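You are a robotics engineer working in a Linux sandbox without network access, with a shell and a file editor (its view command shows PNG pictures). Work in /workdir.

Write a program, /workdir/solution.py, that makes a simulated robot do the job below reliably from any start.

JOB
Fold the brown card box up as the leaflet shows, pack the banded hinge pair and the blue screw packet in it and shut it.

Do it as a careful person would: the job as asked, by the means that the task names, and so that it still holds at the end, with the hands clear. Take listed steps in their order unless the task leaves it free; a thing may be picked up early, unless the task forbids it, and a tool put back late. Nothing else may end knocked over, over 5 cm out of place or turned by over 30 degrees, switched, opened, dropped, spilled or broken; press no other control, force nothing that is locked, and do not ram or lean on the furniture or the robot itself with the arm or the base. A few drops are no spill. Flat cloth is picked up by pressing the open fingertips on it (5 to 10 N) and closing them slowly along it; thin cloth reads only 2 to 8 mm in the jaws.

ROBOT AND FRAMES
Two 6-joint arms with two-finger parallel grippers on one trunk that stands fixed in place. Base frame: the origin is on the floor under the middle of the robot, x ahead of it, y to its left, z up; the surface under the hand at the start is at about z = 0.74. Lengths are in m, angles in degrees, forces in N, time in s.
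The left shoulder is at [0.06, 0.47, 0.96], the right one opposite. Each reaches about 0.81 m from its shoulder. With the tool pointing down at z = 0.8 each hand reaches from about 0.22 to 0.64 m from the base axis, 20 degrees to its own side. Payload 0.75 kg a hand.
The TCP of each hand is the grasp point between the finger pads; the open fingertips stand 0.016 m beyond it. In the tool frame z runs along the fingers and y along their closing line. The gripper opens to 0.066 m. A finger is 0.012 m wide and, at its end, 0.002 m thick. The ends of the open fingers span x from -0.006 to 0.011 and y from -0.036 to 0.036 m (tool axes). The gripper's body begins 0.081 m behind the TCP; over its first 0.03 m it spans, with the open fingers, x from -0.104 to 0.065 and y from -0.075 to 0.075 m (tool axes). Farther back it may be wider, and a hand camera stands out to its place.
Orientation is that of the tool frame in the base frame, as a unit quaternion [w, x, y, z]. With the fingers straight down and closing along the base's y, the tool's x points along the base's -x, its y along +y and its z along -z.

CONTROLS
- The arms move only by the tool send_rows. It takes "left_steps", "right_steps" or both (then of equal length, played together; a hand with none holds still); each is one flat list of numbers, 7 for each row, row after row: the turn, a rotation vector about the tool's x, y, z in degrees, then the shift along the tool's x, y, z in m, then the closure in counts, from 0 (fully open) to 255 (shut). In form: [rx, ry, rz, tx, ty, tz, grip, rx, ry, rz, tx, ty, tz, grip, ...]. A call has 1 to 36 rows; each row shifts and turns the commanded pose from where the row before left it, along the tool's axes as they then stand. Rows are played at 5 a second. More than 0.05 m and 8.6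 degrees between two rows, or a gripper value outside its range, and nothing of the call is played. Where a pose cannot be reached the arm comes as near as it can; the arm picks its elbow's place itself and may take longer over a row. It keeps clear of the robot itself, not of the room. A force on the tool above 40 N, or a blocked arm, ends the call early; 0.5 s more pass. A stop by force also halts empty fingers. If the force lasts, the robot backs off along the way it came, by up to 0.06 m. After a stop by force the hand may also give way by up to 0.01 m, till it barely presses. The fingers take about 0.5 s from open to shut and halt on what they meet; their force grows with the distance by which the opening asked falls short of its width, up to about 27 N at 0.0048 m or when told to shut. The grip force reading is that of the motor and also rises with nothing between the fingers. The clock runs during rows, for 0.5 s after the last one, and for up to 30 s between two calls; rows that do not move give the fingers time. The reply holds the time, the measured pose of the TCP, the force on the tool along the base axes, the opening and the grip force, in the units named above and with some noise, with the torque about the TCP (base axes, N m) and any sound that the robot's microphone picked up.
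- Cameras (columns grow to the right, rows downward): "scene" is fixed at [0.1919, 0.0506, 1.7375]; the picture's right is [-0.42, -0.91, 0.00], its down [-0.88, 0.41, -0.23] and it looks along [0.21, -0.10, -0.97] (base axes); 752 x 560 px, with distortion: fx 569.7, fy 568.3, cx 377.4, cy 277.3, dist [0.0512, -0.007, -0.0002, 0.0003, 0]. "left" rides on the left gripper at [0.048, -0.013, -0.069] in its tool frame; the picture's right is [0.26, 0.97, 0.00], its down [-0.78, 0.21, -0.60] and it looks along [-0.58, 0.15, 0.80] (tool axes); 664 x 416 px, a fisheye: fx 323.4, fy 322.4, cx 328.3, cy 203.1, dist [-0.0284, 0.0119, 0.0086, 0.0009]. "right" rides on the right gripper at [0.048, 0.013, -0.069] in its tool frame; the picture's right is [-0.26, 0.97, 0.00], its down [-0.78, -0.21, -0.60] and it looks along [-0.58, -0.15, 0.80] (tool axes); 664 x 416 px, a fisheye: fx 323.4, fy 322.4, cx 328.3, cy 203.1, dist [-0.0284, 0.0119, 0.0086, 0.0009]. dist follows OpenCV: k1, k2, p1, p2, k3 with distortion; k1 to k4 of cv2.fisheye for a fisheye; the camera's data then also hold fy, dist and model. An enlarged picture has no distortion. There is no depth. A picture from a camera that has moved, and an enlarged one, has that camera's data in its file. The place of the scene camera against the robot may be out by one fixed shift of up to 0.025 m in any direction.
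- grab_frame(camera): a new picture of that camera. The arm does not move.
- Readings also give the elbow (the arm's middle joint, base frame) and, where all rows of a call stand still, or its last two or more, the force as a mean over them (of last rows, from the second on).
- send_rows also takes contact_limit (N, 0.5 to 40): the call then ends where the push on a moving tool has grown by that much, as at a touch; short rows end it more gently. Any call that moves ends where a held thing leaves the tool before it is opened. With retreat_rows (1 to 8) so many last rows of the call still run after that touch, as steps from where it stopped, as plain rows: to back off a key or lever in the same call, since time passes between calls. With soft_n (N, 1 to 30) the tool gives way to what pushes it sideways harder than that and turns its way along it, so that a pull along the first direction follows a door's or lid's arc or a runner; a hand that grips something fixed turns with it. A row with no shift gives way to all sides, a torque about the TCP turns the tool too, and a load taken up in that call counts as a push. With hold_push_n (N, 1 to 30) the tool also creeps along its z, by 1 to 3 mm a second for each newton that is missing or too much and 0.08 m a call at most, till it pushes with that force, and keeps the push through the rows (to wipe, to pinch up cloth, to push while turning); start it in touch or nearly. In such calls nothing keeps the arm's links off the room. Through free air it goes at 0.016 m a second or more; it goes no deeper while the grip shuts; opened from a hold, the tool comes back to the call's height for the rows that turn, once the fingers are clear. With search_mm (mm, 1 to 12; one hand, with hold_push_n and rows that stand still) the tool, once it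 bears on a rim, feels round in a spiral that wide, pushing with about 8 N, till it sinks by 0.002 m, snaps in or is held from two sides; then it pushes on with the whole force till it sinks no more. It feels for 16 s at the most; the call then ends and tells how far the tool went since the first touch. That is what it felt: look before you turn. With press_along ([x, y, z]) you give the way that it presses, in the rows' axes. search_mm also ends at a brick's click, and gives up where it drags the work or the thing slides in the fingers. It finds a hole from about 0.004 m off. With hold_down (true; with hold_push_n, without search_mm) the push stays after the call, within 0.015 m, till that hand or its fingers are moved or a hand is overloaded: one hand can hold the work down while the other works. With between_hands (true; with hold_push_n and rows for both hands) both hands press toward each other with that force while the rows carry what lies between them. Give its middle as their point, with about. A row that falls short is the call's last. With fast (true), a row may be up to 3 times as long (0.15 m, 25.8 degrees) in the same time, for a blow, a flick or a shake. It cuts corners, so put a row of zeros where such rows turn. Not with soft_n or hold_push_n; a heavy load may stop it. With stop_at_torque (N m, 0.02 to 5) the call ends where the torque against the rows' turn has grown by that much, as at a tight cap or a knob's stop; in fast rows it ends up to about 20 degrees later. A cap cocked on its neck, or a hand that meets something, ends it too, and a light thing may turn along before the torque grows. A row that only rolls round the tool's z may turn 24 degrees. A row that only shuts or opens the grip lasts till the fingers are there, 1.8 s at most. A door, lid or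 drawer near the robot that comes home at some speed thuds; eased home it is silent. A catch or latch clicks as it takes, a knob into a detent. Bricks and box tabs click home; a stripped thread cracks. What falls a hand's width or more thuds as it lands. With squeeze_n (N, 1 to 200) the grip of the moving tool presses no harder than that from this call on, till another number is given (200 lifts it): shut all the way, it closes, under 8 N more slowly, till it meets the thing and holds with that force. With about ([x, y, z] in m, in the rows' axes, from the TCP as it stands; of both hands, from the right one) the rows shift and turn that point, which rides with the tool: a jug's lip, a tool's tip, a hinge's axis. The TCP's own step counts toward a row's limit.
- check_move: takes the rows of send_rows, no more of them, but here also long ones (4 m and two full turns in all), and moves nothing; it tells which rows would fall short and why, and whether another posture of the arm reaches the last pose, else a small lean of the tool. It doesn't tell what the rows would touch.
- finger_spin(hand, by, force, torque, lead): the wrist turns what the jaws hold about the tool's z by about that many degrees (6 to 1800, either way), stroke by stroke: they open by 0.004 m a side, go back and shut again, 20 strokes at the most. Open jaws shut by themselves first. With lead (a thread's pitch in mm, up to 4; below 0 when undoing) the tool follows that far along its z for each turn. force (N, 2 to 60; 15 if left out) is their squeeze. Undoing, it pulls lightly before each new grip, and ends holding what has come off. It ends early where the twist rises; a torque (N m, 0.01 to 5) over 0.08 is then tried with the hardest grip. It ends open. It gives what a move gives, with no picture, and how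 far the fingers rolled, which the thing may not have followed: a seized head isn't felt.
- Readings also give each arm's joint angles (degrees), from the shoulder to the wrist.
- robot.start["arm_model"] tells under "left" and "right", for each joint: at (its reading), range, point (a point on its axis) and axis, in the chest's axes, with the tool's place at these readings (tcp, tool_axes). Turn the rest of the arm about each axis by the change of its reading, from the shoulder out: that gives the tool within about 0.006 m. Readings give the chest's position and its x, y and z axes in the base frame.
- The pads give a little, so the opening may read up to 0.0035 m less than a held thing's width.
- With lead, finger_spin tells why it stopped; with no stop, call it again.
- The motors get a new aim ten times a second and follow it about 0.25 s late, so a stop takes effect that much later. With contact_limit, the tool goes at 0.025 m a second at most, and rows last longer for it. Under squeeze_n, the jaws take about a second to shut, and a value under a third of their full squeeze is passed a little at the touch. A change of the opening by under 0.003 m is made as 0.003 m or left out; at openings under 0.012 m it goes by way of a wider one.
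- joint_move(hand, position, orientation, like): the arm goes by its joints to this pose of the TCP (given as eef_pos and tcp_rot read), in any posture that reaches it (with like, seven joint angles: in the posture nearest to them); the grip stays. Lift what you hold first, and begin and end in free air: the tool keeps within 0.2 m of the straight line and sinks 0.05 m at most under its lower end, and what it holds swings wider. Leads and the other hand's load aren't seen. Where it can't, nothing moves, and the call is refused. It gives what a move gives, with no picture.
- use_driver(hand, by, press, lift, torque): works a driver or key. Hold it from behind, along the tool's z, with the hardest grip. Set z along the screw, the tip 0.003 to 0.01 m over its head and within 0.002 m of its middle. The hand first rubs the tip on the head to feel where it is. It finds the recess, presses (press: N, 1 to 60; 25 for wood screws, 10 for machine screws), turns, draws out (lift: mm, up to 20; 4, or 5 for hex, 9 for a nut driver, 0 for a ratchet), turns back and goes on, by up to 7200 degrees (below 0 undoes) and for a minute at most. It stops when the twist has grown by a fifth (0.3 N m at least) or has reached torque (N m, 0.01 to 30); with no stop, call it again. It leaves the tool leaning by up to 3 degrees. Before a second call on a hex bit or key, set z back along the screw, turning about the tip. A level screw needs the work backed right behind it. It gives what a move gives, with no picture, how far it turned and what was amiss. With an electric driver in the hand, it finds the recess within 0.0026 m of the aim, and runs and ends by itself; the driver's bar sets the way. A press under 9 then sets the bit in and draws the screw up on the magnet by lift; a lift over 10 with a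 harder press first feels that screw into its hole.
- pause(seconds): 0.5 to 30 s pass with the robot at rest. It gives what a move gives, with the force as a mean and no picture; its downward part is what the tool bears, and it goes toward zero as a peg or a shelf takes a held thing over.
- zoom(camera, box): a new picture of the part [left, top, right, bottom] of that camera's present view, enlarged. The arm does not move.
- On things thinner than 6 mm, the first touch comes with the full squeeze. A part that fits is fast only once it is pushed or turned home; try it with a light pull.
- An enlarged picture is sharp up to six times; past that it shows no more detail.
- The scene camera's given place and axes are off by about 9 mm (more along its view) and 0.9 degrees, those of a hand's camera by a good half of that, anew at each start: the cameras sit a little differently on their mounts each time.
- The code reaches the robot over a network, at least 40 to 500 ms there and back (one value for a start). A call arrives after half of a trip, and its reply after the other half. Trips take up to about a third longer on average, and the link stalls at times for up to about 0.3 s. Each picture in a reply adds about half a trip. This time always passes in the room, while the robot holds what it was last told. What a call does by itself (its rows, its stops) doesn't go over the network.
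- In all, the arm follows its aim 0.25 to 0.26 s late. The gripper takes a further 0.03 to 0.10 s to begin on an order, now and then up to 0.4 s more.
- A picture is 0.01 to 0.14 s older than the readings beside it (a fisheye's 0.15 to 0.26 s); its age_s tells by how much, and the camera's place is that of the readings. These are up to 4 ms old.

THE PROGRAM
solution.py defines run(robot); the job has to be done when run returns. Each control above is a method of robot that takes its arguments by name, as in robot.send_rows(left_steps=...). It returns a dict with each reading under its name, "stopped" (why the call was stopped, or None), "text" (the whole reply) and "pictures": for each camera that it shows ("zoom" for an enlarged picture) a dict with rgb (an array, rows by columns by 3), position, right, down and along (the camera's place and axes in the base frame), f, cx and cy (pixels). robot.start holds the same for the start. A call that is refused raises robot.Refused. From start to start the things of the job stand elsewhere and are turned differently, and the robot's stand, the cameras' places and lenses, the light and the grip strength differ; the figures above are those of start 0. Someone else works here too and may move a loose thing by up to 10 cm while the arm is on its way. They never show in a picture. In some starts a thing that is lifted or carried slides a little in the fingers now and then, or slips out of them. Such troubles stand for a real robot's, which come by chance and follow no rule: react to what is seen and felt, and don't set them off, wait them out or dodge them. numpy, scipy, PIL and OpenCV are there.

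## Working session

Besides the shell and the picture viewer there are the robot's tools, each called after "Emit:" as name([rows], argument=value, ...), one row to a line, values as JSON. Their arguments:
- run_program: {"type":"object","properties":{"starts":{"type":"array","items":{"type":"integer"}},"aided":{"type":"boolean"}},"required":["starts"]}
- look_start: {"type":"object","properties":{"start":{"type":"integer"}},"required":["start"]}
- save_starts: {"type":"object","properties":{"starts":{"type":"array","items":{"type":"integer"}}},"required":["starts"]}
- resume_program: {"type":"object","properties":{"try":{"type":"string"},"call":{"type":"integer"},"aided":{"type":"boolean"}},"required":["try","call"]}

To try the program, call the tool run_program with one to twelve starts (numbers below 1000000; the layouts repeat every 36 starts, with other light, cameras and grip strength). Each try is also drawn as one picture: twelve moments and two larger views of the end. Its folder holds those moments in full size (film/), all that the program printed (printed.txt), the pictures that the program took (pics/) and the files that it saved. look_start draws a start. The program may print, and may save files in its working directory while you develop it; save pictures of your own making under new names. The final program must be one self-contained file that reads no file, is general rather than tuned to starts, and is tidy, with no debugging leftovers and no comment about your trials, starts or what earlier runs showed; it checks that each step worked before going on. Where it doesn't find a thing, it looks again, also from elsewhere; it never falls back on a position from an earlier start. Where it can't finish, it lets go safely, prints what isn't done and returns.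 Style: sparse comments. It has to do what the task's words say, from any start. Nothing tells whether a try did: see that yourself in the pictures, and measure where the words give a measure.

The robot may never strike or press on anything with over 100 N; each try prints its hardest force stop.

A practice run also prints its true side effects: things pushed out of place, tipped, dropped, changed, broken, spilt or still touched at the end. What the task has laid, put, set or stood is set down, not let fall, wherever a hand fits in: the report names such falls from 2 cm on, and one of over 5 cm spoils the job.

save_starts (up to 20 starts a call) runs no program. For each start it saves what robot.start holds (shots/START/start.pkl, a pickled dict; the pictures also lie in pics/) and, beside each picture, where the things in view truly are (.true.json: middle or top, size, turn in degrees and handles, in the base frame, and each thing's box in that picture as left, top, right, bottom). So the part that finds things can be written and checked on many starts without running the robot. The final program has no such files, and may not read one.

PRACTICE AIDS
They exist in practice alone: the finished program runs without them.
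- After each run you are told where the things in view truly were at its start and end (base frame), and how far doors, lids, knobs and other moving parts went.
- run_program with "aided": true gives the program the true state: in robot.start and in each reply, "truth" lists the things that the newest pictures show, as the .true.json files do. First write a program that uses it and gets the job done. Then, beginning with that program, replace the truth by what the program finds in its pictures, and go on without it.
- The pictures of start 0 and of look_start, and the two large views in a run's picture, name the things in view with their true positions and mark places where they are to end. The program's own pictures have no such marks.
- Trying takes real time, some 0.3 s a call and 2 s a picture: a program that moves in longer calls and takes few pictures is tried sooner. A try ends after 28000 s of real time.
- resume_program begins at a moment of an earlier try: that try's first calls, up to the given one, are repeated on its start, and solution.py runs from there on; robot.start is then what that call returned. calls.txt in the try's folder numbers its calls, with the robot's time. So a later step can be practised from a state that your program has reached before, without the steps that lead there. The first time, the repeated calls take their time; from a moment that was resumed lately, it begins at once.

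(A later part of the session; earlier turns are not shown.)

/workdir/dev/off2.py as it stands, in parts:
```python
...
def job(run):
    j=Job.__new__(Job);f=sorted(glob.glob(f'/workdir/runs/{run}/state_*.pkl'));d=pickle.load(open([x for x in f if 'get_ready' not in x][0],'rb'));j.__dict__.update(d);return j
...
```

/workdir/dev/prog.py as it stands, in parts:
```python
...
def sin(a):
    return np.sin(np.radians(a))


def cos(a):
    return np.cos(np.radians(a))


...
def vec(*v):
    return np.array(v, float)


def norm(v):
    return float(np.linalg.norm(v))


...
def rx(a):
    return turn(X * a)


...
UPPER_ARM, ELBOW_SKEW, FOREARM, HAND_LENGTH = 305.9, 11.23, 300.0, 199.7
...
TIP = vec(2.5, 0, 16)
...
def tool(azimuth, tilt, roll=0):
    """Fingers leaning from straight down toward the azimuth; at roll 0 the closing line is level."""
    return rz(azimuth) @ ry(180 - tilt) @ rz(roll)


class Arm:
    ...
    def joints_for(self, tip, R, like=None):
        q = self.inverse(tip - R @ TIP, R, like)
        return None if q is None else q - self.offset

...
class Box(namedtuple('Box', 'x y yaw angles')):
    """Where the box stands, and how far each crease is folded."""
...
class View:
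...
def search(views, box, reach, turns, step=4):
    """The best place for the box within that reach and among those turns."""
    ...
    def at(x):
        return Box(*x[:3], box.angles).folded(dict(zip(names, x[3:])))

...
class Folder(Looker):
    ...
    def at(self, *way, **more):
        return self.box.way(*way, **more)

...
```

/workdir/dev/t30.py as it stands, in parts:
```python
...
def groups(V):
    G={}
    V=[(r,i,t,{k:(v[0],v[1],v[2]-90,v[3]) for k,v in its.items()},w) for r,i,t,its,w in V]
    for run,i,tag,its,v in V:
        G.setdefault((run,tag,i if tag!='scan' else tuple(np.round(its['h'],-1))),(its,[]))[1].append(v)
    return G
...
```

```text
truly, at the start (base frame, m): brown card box middle [0.384, 0.073, 0.741], turned 14.0 degrees; banded hinge pair middle [0.418, -0.193, 0.749], turned -124.0 degrees; brown card box inside top [0.384, 0.075, 0.743], turned 14.0 degrees; blue screw packet middle [0.531, -0.117, 0.751], turned 57.0 degrees; brown card box back wall middle [0.361, 0.167, 0.741], turned to -0.0 degrees (shut 90.0, open 0.0); brown card box lid middle [0.339, 0.256, 0.741], turned to -0.0 degrees (shut 90.0, open 0.0); brown card box right back ear middle [0.469, 0.193, 0.741], turned to 0.0 degrees (shut 90.0, open 0.0); brown card box right lid wing middle [0.436, 0.283, 0.741], turned to 0.0 degrees (shut 90.0, open 0.0); brown card box left back ear middle [0.253, 0.14, 0.741], turned to 0.0 degrees (shut 90.0, open 0.0); brown card box right side middle [0.492, 0.1, 0.741], turned to -0.0 degrees (shut 90.0, open 0.0); brown card box left lid wing middle [0.24, 0.235, 0.741], turned to 0.0 degrees (shut 90.0, open 0.0); brown card box lid flap middle [0.318, 0.34, 0.741], turned to 0.0 degrees (shut 90.0, open 0.0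); brown card box left side middle [0.276, 0.046, 0.741], turned to -0.0 degrees (shut 90.0, open 0.0); steel rod middle [0.437, -0.318, 0.809], turned -90.0 degrees; brown card box front wall middle [0.407, -0.021, 0.741], turned to -0.0 degrees (shut 90.0, open 0.0); brass finial middle [0.374, -0.318, 0.769], turned -90.0 degrees
truly, at the end (base frame, m): brown card box middle [0.334, 0.092, 0.741], turned 1.0 degrees; brown card box wall top middle [0.334, 0.024, 0.792], turned to 79.1 degrees (shut 90.0, open 0.0); brown card box front wall middle [0.334, 0.021, 0.767], turned to 89.5 degrees (shut 90.0, open 0.0); brown card box left front ear middle [0.277, 0.024, 0.766], turned to 89.6 degrees (shut 90.0, open 0.0); brown card box inner wall middle [0.334, 0.028, 0.768], turned to 99.9 degrees (shut 90.0, open 0.0); brown card box lid flap middle [0.334, 0.032, 0.766], turned to 85.3 degrees (shut 90.0, open 0.0); steel rod middle [0.437, -0.318, 0.809], turned -90.0 degrees; brass finial middle [0.374, -0.318, 0.769], turned -90.0 degrees; brown card box lid middle [0.334, 0.099, 0.789], turned to 94.4 degrees (shut 90.0, open 0.0); brown card box left lid wing middle [0.254, 0.096, 0.77], turned to 96.9 degrees (shut 90.0, open 0.0); brown card box left side middle [0.247, 0.092, 0.767], turned to 90.3 degrees (shut 90.0, open 0.0); brown card box right lid wing middle [0.413, 0.098, 0.77], turned to 99.0 degrees (shut 90.0, open 0.0); black coil spring middle [0.437, -0.378, 0.791], turned -90.0 degrees; brown card box right side middle [0.42, 0.093, 0.767], turned to 89.6 degrees (shut 90.0, open 0.0); parts board middle [0.439, -0.348, 0.765], turned -90.0 degrees; lugged wing middle [0.505, -0.354, 0.805], turned 90.0 degrees
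truly, parts that move: brown card box back wall turns from 90 (shut) to 0 (open) degrees: -0 at the start, -0.9 to 90.6 on the way, 87.6 at the end; brown card box lid turns from 90 (shut) to 0 (open) degrees: -0 at the start, -0.5 to 94.4 on the way, 94.4 at the end; brown card box right back ear turns from 90 (shut) to 0 (open) degrees: 0 at the start, -58.6 to 156.5 on the way, 89.7 at the end; brown card box right lid wing turns from 90 (shut) to 0 (open) degrees: 0 at the start, 0 to 166.7 on the way, 99 at the end; brown card box left back ear turns from 90 (shut) to 0 (open) degrees: 0 at the start, -56.2 to 150.4 on the way, 89.5 at the end; brown card box right side turns from 90 (shut) to 0 (open) degrees: -0 at the start, -0 to 154.7 on the way, 89.6 at the end; brown card box left lid wing turns from 90 (shut) to 0 (open) degrees: 0 at the start, 0 to 162.8 on the way, 96.9 at the end; brown card box lid flap turns from 90 (shut) to 0 (open) degrees: 0 at the start, 0 to 119.6 on the way, 85.3 at the end
The box is folded, packed and shut.

start 137: the program ran to its end; ended at 1793 s after 697 calls; force stops 1, the hardest at 40 N; side effects: none; picture: runs/060_start137/film.png
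truly, at the start (base frame, m): brown card box middle [0.429, 0.18, 0.741], turned -2.0 degrees; banded hinge pair middle [0.362, -0.092, 0.749], turned 96.0 degrees; brown card box inside top [0.43, 0.181, 0.743], turned -2.0 degrees; blue screw packet middle [0.49, -0.106, 0.751], turned 77.0 degrees; brown card box left side middle [0.318, 0.183, 0.741], turned to -0.0 degrees (shut 90.0, open 0.0); brown card box left back ear middle [0.321, 0.279, 0.741], turned to 0.0 degrees (shut 90.0, open 0.0); brown card box back wall middle [0.432, 0.276, 0.741], turned to -0.0 degrees (shut 90.0, open 0.0); brown card box left front ear middle [0.315, 0.085, 0.741], turned to -0.0 degrees (shut 90.0, open 0.0); brown card box front wall middle [0.427, 0.083, 0.741], turned to -0.0 degrees (shut 90.0, open 0.0); brown card box wall top middle [0.426, 0.054, 0.741], turned to -0.0 degrees (shut 90.0, open 0.0); brown card box right side middle [0.541, 0.176, 0.741], turned to -0.0 degrees (shut 90.0, open 0.0); brown card box left lid wing middle [0.334, 0.374, 0.741], turned to 0.0 degrees (shut 90.0, open 0.0); brown card box inner wall middle [0.425, 0.027, 0.741], turned to -0.0 degrees (shut 90.0, open 0.0); brown card box lid middle [0.435, 0.368, 0.741], turned to -0.0 degrees (shut 90.0, open 0.0); brown card box right back ear middle [0.544, 0.272, 0.741], turned to 0.0 degrees (shut 90.0, open 0.0); brown card box right front ear middle [0.538, 0.079, 0.741], turned to -0.0 degrees (shut 90.0, open 0.0)
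truly, at the end (base frame, m): brown card box middle [0.341, 0.096, 0.741], turned 0.0 degrees; brown card box inside top [0.341, 0.097, 0.743], turned 0.0 degrees; steel rod middle [0.437, -0.218, 0.809], turned -90.0 degrees; brass finial middle [0.374, -0.218, 0.769], turned -90.0 degrees; brown card box wall top middle [0.342, 0.027, 0.792], turned to 79.9 degrees (shut 90.0, open 0.0); brown card box left front ear middle [0.285, 0.027, 0.766], turned to 89.6 degrees (shut 90.0, open 0.0); brown card box front wall middle [0.342, 0.024, 0.767], turned to 89.5 degrees (shut 90.0, open 0.0); brown card box inner wall middle [0.342, 0.031, 0.768], turned to 99.1 degrees (shut 90.0, open 0.0); brass tension collar middle [0.374, -0.278, 0.755], turned -90.0 degrees; black coil spring middle [0.437, -0.278, 0.791], turned -90.0 degrees; brown card box lid flap middle [0.342, 0.035, 0.764], turned to 84.6 degrees (shut 90.0, open 0.0); parts board middle [0.439, -0.248, 0.765], turned -90.0 degrees; lugged wing middle [0.505, -0.254, 0.805], turned 90.0 degrees; brown card box lid middle [0.341, 0.103, 0.788], turned to 95.1 degrees (shut 90.0, open 0.0); brown card box left side middle [0.255, 0.095, 0.767], turned to 90.2 degrees (shut 90.0, open 0.0); brown card box left lid wing middle [0.262, 0.1, 0.769], turned to 97.0 degrees (shut 90.0, open 0.0)
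truly, parts that move: brown card box left side turns from 90 (shut) to 0 (open) degrees: -0 at the start, -0 to 151.1 on the way, 90.2 at the end; brown card box left back ear turns from 90 (shut) to 0 (open) degrees: 0 at the start, -46.2 to 150.7 on the way, 89.5 at the end; brown card box back wall turns from 90 (shut) to 0 (open) degrees: -0 at the start, -1.1 to 90.6 on the way, 87.7 at the end; brown card box left front ear turns from 90 (shut) to 0 (open) degrees: -0 at the start, -46.2 to 151 on the way, 89.6 at the end; brown card box front wall turns from 90 (shut) to 0 (open) degrees: -0 at the start, -0.3 to 90.5 on the way, 89.5 at the end; brown card box wall top turns from 90 (shut) to 0 (open) degrees: -0 at the start, -0 to 96.3 on the way, 79.9 at the end; brown card box right side turns from 90 (shut) to 0 (open) degrees: -0 at the start, -0 to 146.7 on the way, 89.4 at the end; brown card box left lid wing turns from 90 (shut) to 0 (open) degrees: 0 at the start, 0 to 163.1 on the way, 97 at the end
The box is folded, packed and shut.

start 138: the program ran to its end; ended at 1642 s after 618 calls; force stops 0; side effects: none; picture: runs/060_start138/film.png
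truly, at the start (base frame, m): brown card box middle [0.441, 0.088, 0.741], turned -15.0 degrees; banded hinge pair middle [0.335, -0.25, 0.749], turned -150.0 degrees; brown card box inside top [0.442, 0.09, 0.743], turned -15.0 degrees; blue screw packet middle [0.554, -0.116, 0.751], turned 135.0 degrees; steel rod middle [0.437, -0.368, 0.809], turned -90.0 degrees; brass finial middle [0.374, -0.368, 0.769], turned -90.0 degrees; lugged wing middle [0.505, -0.404, 0.805], turned 90.0 degrees; black coil spring middle [0.437, -0.428, 0.791], turned -90.0 degrees; parts board middle [0.439, -0.398, 0.765], turned -90.0 degrees; brown card box inner wall middle [0.4, -0.059, 0.741], turned to -0.0 degrees (shut 90.0, open 0.0); brass tension collar middle [0.374, -0.428, 0.755], turned -90.0 degrees; brown card box wall top middle [0.408, -0.032, 0.741], turned to -0.0 degrees (shut 90.0, open 0.0); brown card box front wall middle [0.415, -0.005, 0.741], turned to -0.0 degrees (shut 90.0, open 0.0); brown card box right front ear middle [0.523, -0.035, 0.741], turned to -0.0 degrees (shut 90.0, open 0.0); brown card box left side middle [0.334, 0.118, 0.741], turned to -0.0 degrees (shut 90.0, open 0.0); brown card box left front ear middle [0.308, 0.024, 0.741], turned to -0.0 degrees (shut 90.0, open 0.0)
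truly, at the end (base frame, m): brown card box middle [0.343, 0.098, 0.741], turned 1.0 degrees; brown card box inside top [0.343, 0.1, 0.743], turned 1.0 degrees; brown card box wall top middle [0.344, 0.03, 0.792], turned to 79.1 degrees (shut 90.0, open 0.0); brown card box front wall middle [0.344, 0.026, 0.767], turned to 89.5 degrees (shut 90.0, open 0.0); brown card box left front ear middle [0.286, 0.029, 0.767], turned to 89.6 degrees (shut 90.0, open 0.0); brown card box inner wall middle [0.344, 0.034, 0.768], turned to 99.9 degrees (shut 90.0, open 0.0); brown card box lid flap middle [0.344, 0.038, 0.768], turned to 86.3 degrees (shut 90.0, open 0.0); steel rod middle [0.437, -0.368, 0.809], turned -90.0 degrees; brass finial middle [0.374, -0.368, 0.769], turned -90.0 degrees; brown card box lid middle [0.343, 0.105, 0.79], turned to 93.4 degrees (shut 90.0, open 0.0); brown card box left lid wing middle [0.264, 0.101, 0.771], turned to 99.1 degrees (shut 90.0, open 0.0); brown card box left side middle [0.256, 0.097, 0.767], turned to 89.5 degrees (shut 90.0, open 0.0); brown card box back wall middle [0.341, 0.171, 0.767], turned to 87.7 degrees (shut 90.0, open 0.0); brown card box left back ear middle [0.283, 0.166, 0.767], turned to 89.4 degrees (shut 90.0, open 0.0); black coil spring middle [0.437, -0.428, 0.791], turned -90.0 degrees; brown card box right lid wing middle [0.422, 0.104, 0.771], turned to 99.1 degrees (shut 90.0, open 0.0)
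truly, parts that move: brown card box inner wall turns from 90 (shut) to 0 (open) degrees: -0 at the start, -0 to 126.2 on the way, 99.9 at the end; brown card box wall top turns from 90 (shut) to 0 (open) degrees: -0 at the start, -1.1 to 81.2 on the way, 79.1 at the end; brown card box front wall turns from 90 (shut) to 0 (open) degrees: -0 at the start, -0.4 to 90.5 on the way, 89.5 at the end; brown card box right front ear turns from 90 (shut) to 0 (open) degrees: -0 at the start, -51.8 to 156.6 on the way, 89.6 at the end; brown card box left side turns from 90 (shut) to 0 (open) degrees: -0 at the start, -0 to 147.1 on the way, 89.5 at the end; brown card box left front ear turns from 90 (shut) to 0 (open) degrees: -0 at the start, -33 to 150 on the way, 89.6 at the end; brown card box left lid wing turns from 90 (shut) to 0 (open) degrees: 0 at the start, 0 to 165.3 on the way, 99.1 at the end; brown card box lid flap turns from 90 (shut) to 0 (open) degrees: 0 at the start, 0 to 125.4 on the way, 86.3 at the end
The box is folded, packed and shut.

start 140: the program ran to its end; ended at 1730 s after 681 calls; force stops 0; side effects: none; picture: runs/060_start140/film.png
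truly, at the start (base frame, m): brown card box middle [0.396, 0.185, 0.741], turned 23.0 degrees; banded hinge pair middle [0.372, -0.084, 0.749], turned -11.0 degrees; brown card box inside top [0.395, 0.187, 0.743], turned 23.0 degrees; blue screw packet middle [0.604, -0.105, 0.751], turned 156.0 degrees; brown card box right back ear middle [0.46, 0.318, 0.741], turned to 0.0 degrees (shut 90.0, open 0.0); brown card box right lid wing middle [0.412, 0.401, 0.741], turned to 0.0 degrees (shut 90.0, open 0.0); steel rod middle [0.437, -0.722, 0.809], turned -90.0 degrees; black coil spring middle [0.437, -0.662, 0.791], turned -90.0 degrees; brown card box right side middle [0.498, 0.229, 0.741], turned to -0.0 degrees (shut 90.0, open 0.0); lugged wing middle [0.505, -0.686, 0.805], turned -90.0 degrees; brown card box back wall middle [0.357, 0.274, 0.741], turned to -0.0 degrees (shut 90.0, open 0.0); brown card box lid middle [0.321, 0.358, 0.741], turned to -0.0 degrees (shut 90.0, open 0.0); parts board middle [0.439, -0.692, 0.765], turned -90.0 degrees; brown card box lid flap middle [0.287, 0.438, 0.741], turned to 0.0 degrees (shut 90.0, open 0.0); twin barrel middle [0.374, -0.47, 0.78], turned -90.0 degrees; brown card box right front ear middle [0.537, 0.14, 0.741], turned to -0.0 degrees (shut 90.0, open 0.0)
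truly, at the end (base frame, m): brown card box middle [0.337, 0.094, 0.741], turned 0.0 degrees; brown card box inside top [0.337, 0.096, 0.743], turned 0.0 degrees; steel rod middle [0.437, -0.218, 0.809], turned -90.0 degrees; brass finial middle [0.374, -0.218, 0.769], turned -90.0 degrees; brass tension collar middle [0.374, -0.278, 0.755], turned -90.0 degrees; black coil spring middle [0.437, -0.278, 0.791], turned -90.0 degrees; brown card box wall top middle [0.338, 0.025, 0.792], turned to 78.5 degrees (shut 90.0, open 0.0); brown card box front wall middle [0.338, 0.022, 0.767], turned to 89.6 degrees (shut 90.0, open 0.0); brown card box left front ear middle [0.28, 0.025, 0.767], turned to 89.6 degrees (shut 90.0, open 0.0); parts board middle [0.439, -0.248, 0.765], turned -90.0 degrees; brown card box inner wall middle [0.338, 0.029, 0.768], turned to 100.5 degrees (shut 90.0, open 0.0); lugged wing middle [0.505, -0.254, 0.805], turned 90.0 degrees; brown card box lid flap middle [0.338, 0.034, 0.766], turned to 85.4 degrees (shut 90.0, open 0.0); brown card box lid middle [0.337, 0.101, 0.789], turned to 94.4 degrees (shut 90.0, open 0.0); brown card box left side middle [0.251, 0.094, 0.767], turned to 89.6 degrees (shut 90.0, open 0.0); brown card box left lid wing middle [0.258, 0.098, 0.77], turned to 97.3 degrees (shut 90.0, open 0.0)
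truly, parts that move: brown card box right back ear turns from 90 (shut) to 0 (open) degrees: 0 at the start, -30.5 to 154.1 on the way, 89.5 at the end; brown card box right lid wing turns from 90 (shut) to 0 (open) degrees: 0 at the start, 0 to 164 on the way, 97.9 at the end; brown card box right side turns from 90 (shut) to 0 (open) degrees: -0 at the start, -0 to 148.7 on the way, 89 at the end; brown card box back wall turns from 90 (shut) to 0 (open) degrees: -0 at the start, -1.5 to 90.5 on the way, 87.6 at the end; brown card box lid turns from 90 (shut) to 0 (open) degrees: -0 at the start, -0.7 to 94.4 on the way, 94.4 at the end; brown card box lid flap turns from 90 (shut) to 0 (open) degrees: 0 at the start, 0 to 119.3 on the way, 85.4 at the end; brown card box right front ear turns from 90 (shut) to 0 (open) degrees: -0 at the start, -30 to 154.1 on the way, 89.6 at the end; brown card box left lid wing turns from 90 (shut) to 0 (open) degrees: 0 at the start, 0 to 162.9 on the way, 97.3 at the end
The box is folded, packed and shut.
```

```bash
cd /workdir; cp solution.py /tmp/sol060.py; cp -r src /tmp/src060; ls runs/060_start119; tail -75 runs/060_start119/calls.txt | cut -c1-150; cat dev/off2.py; cat dev/tape.py
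```

```text
calls.txt
film
film.png
pics
printed.txt
solution.py
524 1467.6 s send_rows
525 1470.2 s send_rows
526 1473.5 s send_rows
527 1473.7 s zoom
528 1474.1 s grab_frame
529 1474.5 s grab_frame
530 1478.1 s send_rows
531 1480.4 s send_rows
532 1482.4 s send_rows
533 1484.1 s send_rows
534 1490.6 s send_rows
535 1506.3 s pause
536 1513.3 s send_rows
537 1516.6 s send_rows
538 1516.9 s zoom
539 1517.3 s grab_frame
540 1517.7 s grab_frame
541 1521.9 s send_rows
542 1524.2 s send_rows
543 1526.4 s send_rows
544 1528.2 s send_rows
545 1529.9 s send_rows
546 1532.4 s send_rows
547 1536.7 s send_rows
548 1536.9 s zoom
549 1537.3 s grab_frame
550 1537.8 s grab_frame
551 1543.4 s send_rows
552 1545.7 s send_rows
553 1547.9 s send_rows
554 1551.4 s send_rows
555 1553.5 s send_rows
556 1556.5 s send_rows
557 1558.4 s send_rows
558 1560.3 s send_rows
559 1562.3 s send_rows
560 1564.1 s send_rows
561 1566.0 s send_rows
562 1568.0 s send_rows
563 1573.6 s send_rows
564 1573.8 s zoom
565 1574.3 s grab_frame
566 1574.7 s grab_frame
567 1580.2 s send_rows
568 1582.5 s send_rows
569 1584.7 s send_rows
570 1588.2 s send_rows
571 1590.6 s send_rows
572 1594.0 s send_rows
573 1595.9 s send_rows
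574 1597.9 s send_rows
575 1600.0 s send_rows
576 1601.8 s send_rows
577 1603.7 s send_rows
578 1605.7 s send_rows
579 1611.2 s send_rows
580 1611.5 s zoom
581 1611.9 s grab_frame
582 1612.2 s grab_frame
583 1617.8 s send_rows
584 1620.1 s send_rows
585 1622.2 s send_rows
586 1625.8 s send_rows
587 1627.9 s send_rows
588 1630.9 s send_rows
589 1632.8 s send_rows
590 1634.8 s send_rows
591 1636.7 s send_rows
592 1638.5 s send_rows
593 1640.5 s send_rows
594 1642.5 s send_rows
595 1648.1 s send_rows
596 1648.3 s zoom
597 1648.7 s grab_frame
598 1649.1 s grab_frame
"""Offline: rebuilds the views of a logged look."""
import sys,glob,pickle;sys.path.insert(0,'/workdir/dev')
from aid2 import *
from tape import load,unpack
_T={}
def job(run):
    j=Job.__new__(Job);f=sorted(glob.glob(f'/workdir/runs/{run}/state_*.pkl'));d=pickle.load(open([x for x in f if 'get_ready' not in x][0],'rb'));j.__dict__.update(d);return j
def tape(run):
    if run not in _T: _T.clear();_T[run]=load(run)
    return _T[run]
def view(j,run,n):
    T=tape(run);name,k,r=T[n];r=unpack(r);m=n
    while 'left_eef_pos' not in T[m][2]: m-=1
    pic=r['pictures']['zoom' if name=='zoom' else k['camera']]
    return j.placed(View(pic,k['camera'],{h:a.joints(T[m][2]) for h,a in j.arms.items()}))
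def looks(run): return pickle.load(open(glob.glob(f'/workdir/runs/{run}/looks.pkl')[0],'rb'))
def views(j,run,n): return [view(j,run,i) for i in (n-2,n-1,n)]
def plot_map(j,room=None):
    im=np.uint8(np.dstack([j.bare*160,(j.needed_room() if room is None else room)*90,(j.room==0)*255]))
    for it in j.items.values(): im[covered(it.footprint(),j.bare)>0]=255
    im=np.ascontiguousarray(im[::-1,::-1])
    for x in range(200,760,100):
        for y in range(-400,330,100): cv2.drawMarker(im,(int(im.shape[1]-(y+470)/CELL),int(im.shape[0]-(x-170)/CELL)),(0,255,255),0,9 if y else 20)
    return im
"""Dev only: records a try's replies, and on resume_program replays them so the program regains its own state."""
import pickle, os, sys, glob, builtins, numpy as np, cv2, copy
def pack(r):
    r=dict(r);r['pictures']={k:{**c,'rgb':cv2.imencode('.png',c['rgb'],[cv2.IMWRITE_PNG_COMPRESSION,1])[1]} for k,c in r.get('pictures',{}).items()};return r
def unpack(r):
    r=dict(r);r['pictures']={k:{**c,'rgb':cv2.imdecode(c['rgb'],1)} for k,c in r['pictures'].items()};return r
def load(run):
    f=open(glob.glob(f'/workdir/runs/{run}/tape.pkl')[0],'rb');out=[]
    while 1:
        try: out.append(pickle.load(f))
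        except EOFError: return out
class Tape:
    def __init__(s,robot,old=None):
        s.robot=robot;s.old=old or [];s.n=0;s.out=open('tape.pkl','wb') if robot else None;s.say=builtins.print;s.warned=False
        if robot:
            s.Refused=robot.Refused
            if robot.start['t']>0:
                run,n=open('/workdir/dev/resume.txt').read().split();s.old=load(run)[:int(n)+1]
                assert abs(s.old[-1][2]['t']-robot.start['t'])<0.6,(s.old[-1][2]['t'],robot.start['t'])
                builtins.print=lambda *a,**k: s.say(*a,**k) if s.n>=len(s.old)-1 else None
        else: s.Refused=RuntimeError
        s.start=unpack(s.old[0][2]) if s.old else robot.start
        s.keep('start',{},s.start)
    def keep(s,name,k,r):
        if s.out: pickle.dump((name,k,pack(r)),s.out);s.out.flush()
    def __getattr__(s,name):
        def call(**k):
            if s.n+1<len(s.old):
                s.n+=1;n0,k0,r=s.old[s.n];assert n0==name,(s.n,n0,name)
                for a in k:
                    if a.endswith('steps') and not s.warned and (a not in k0 or len(k[a])!=len(k0[a]) or np.abs(np.array(k[a])-k0[a]).max()>1e-3): s.say('REPLAY DIFFERS at call',s.n);s.warned=True
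                if s.out: pickle.dump((n0,k0,r),s.out)
                return unpack(r)
            if not s.robot: raise SystemExit('tape ends')
            r=getattr(s.robot,name)(**k);s.n+=1;s.keep(name,k,r);return r
        return call

class Count:
    """No replay: only records, numbering the calls on from the resumed one."""
    def __init__(s,robot):
        s.robot=robot;s.start=robot.start;s.Refused=robot.Refused;s.stage,s.n=None,0;s.out=open('tape.pkl','wb')
        if robot.start['t']>0:
            L=[l.split() for l in open('/workdir/dev/resume.txt') if l.strip()];s.stage,n=min(L,key=lambda l:abs(float(l[2])-robot.start['t']))[:2];s.n=int(n)
        if s.stage: s.start={**s.start,'pictures':unpack(pickle.load(open(f"/workdir/runs/{s.stage.split('@')[1]}/tape.pkl",'rb'))[2])['pictures']}
        for i in range(s.n+1): pickle.dump(('start',{},pack(s.start) if i in(0,s.n) else {**s.start,'pictures':{}}),s.out)
    def __getattr__(s,name):
        def call(**k):
            r=s.last=getattr(s.robot,name)(**k);s.n+=1;pickle.dump((name,k,pack(r)),s.out);s.out.flush();return r
        return call
```

View /workdir/runs/060_start119/film.png

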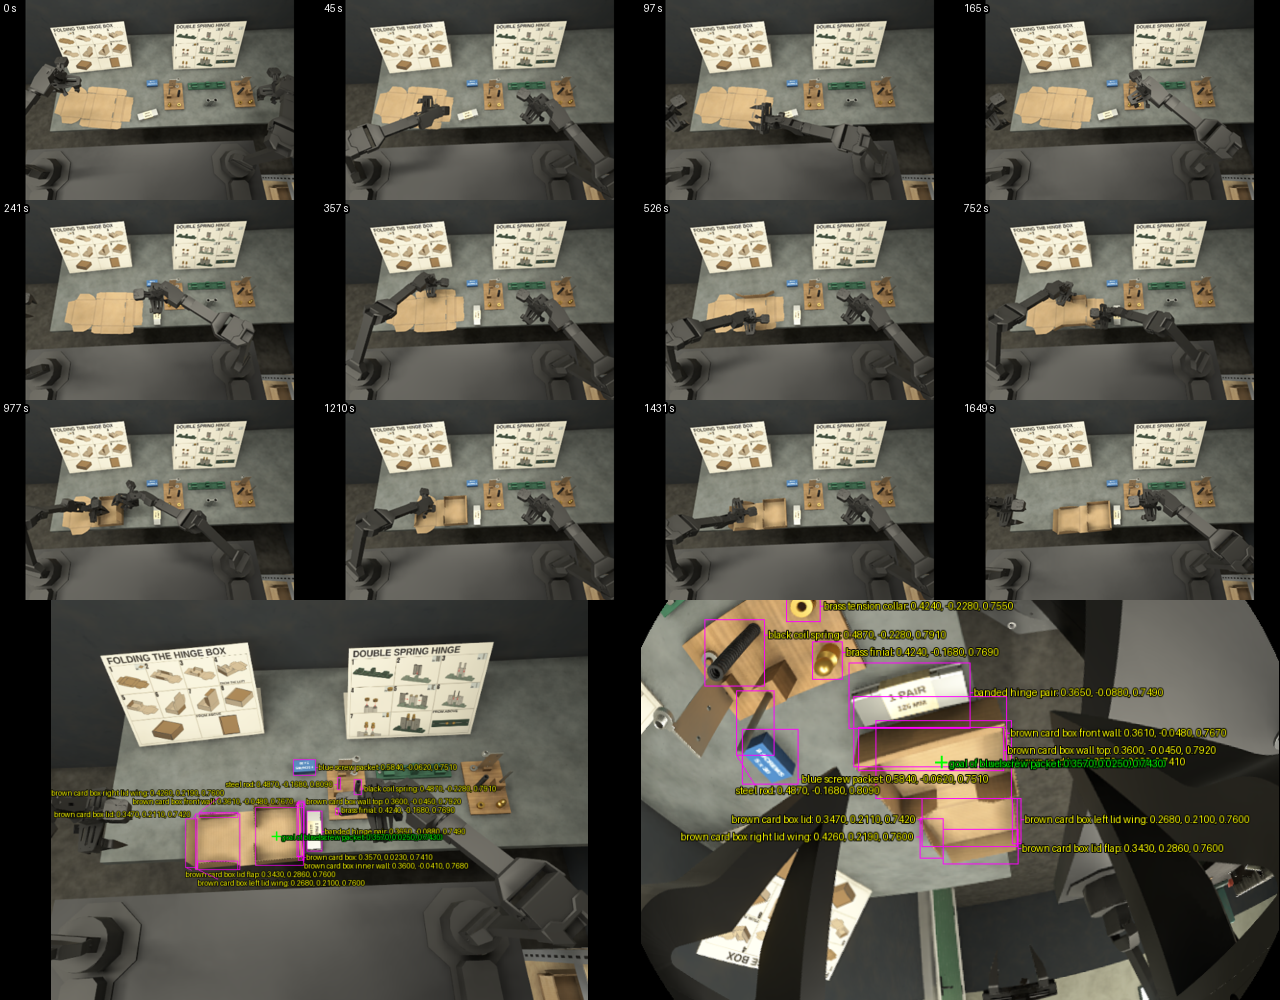

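```bash
cd /workdir/dev; cat > t51.py <<'EOF'
from off2 import *
j=job('059_start83');a=j.arms['left'];r=j.arms['right']
for A in (a,r): A.offset=np.zeros(6)
def d(A,w): return norm(w.tip-w.R@TIP-w.R[:,2]*HAND_LENGTH-A.shoulder)
for bx,by,yaw in((335,55,0),(347,45,3),(323,43,3),(368,37,0),(357,23,3),(368,55,0),(380,55,0)):
    j.box=Box(bx,by,yaw,{})
    for gx in (35,0,-20):
        def grip(wall, lid, bend, gap, out=16):
            slope = wall + lid
            tip = vec(gx, 71.6 + 50 * cos(wall) + 132.9 * cos(slope) + out * cos(slope + bend),
                      1.5 + 50 * sin(wall) + 132.9 * sin(slope) + out * sin(slope + bend))
            return j.at(tip, rx(slope + bend - 90) @ tool(0, 0), gap)
        W=[grip(wall, min(wall / 4, 6), 66 - wall / 3.5, 0) for wall in np.linspace(0, 77, 9)]
        print(bx,by,gx,[round(d(a,w)) for w in W[::2]],'q',a.joints_for(*W[-2][:2]).round() if a.joints_for(*W[-2][:2]) is not None else None,end=' | ')
        print('R hold %.0f'%d(r,j.at((-42,36,5),tool(35,19))))
EOF
python t51.py
```

```text
335 55 35 [320, 358, 421, 494, 572] q [ 52.  34.  68. -18. 102.  52.] | R hold 551
335 55 0 [285, 327, 395, 473, 553] q [ 55.  29.  76. -17. 100.  56.] | R hold 551
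335 55 -20 [266, 311, 382, 461, 543] q [ 57.  27.  79. -16.  99.  58.] | R hold 551
347 45 35 [315, 360, 428, 505, 586] q [ 52.  37.  63. -17. 105.  54.] | R hold 541
347 45 0 [282, 331, 404, 485, 568] q [ 55.  32.  70. -16. 103.  58.] | R hold 541
347 45 -20 [263, 315, 391, 474, 559] q [ 57.  30.  74. -15. 102.  60.] | R hold 541
323 43 35 [293, 340, 412, 492, 574] q [ 54.  34.  68. -16. 104.  57.] | R hold 532
323 43 0 [260, 312, 389, 473, 558] q [ 57.  30.  75. -15. 102.  61.] | R hold 532
323 43 -20 [241, 297, 377, 463, 550] q [ 59.  28.  78. -14. 101.  63.] | R hold 532
368 37 35 [356, 394, 456, 528, 604] q [ 51.  42.  53. -20. 108.  48.] | R hold 546
368 37 0 [322, 364, 430, 506, 585] q [ 54.  37.  63. -18. 105.  53.] | R hold 546
368 37 -20 [303, 347, 416, 494, 575] q [ 55.  34.  68. -17. 103.  55.] | R hold 546
357 23 35 [331, 379, 449, 527, 609] q [ 52.  43.  52. -18. 110.  53.] | R hold 525
357 23 0 [298, 350, 425, 507, 592] q [ 55.  38.  61. -16. 107.  57.] | R hold 525
357 23 -20 [280, 335, 413, 497, 583] q [ 57.  35.  65. -15. 106.  60.] | R hold 525
368 55 35 [352, 387, 446, 516, 590] q [ 49.  38.  60. -20. 105.  48.] | R hold 563
368 55 0 [318, 356, 419, 493, 570] q [ 52.  33.  69. -18. 102.  52.] | R hold 563
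368 55 -20 [298, 339, 405, 480, 560] q [ 54.  31.  73. -17. 101.  55.] | R hold 563
380 55 35 [364, 398, 455, 524, 597] q [ 48.  41.  56. -20. 106.  47.] | R hold 568
380 55 0 [329, 366, 428, 500, 577] q [ 51.  35.  66. -19. 103.  51.] | R hold 568
380 55 -20 [310, 349, 413, 488, 566] q [ 53.  32.  70. -18. 102.  53.] | R hold 568
```

```bash
cd /workdir; cat > /tmp/j.py <<'EOF'
import glob,re,numpy as np
for f in sorted(glob.glob('/workdir/runs/0[345]*/log.txt')):
    p=None;I={};last=''
    for l in open(f):
        m=re.search(r'@(-?\d+),(-?\d+),(-?[\d.]+)',l)
        if m:
            q=np.array([float(x) for x in m.groups()])
            if p is not None and np.hypot(*(q-p)[:2])>30 and 'tow' not in l and 'lid_over' not in l and 'tow' not in last: print(f.split('/')[3],p,q,l[:40])
            p=q;last=l
EOF
python /tmp/j.py | head -40; grep -h 'has been moved' runs/0[45]*/log.txt | wc -l;  grep -l 'slipped' runs/0[45]*/log.txt
```

```text
057_start11 [336.   50.    4.5] [305.   46.    7.7] 560 hold/mo |r e[-11,-13,-22] F[-3,2,4] 
057_start11 [283.   46.   57.6] [ 282. -200.   -9.] 570 look/st |l e[1,1,0] F[4,1,1] w66/0 |
058_start47 [284.   22.   -4.9] [453. 111.  45.] 567 look/st |l e[-1,-7,1] F[3,0,0] w66/0
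059_start6 [428.  182.    6.3] [471.  187.    7.3] 207 back_out/mo |l e[1,0,0] F[-5,3,1] w2
17
```

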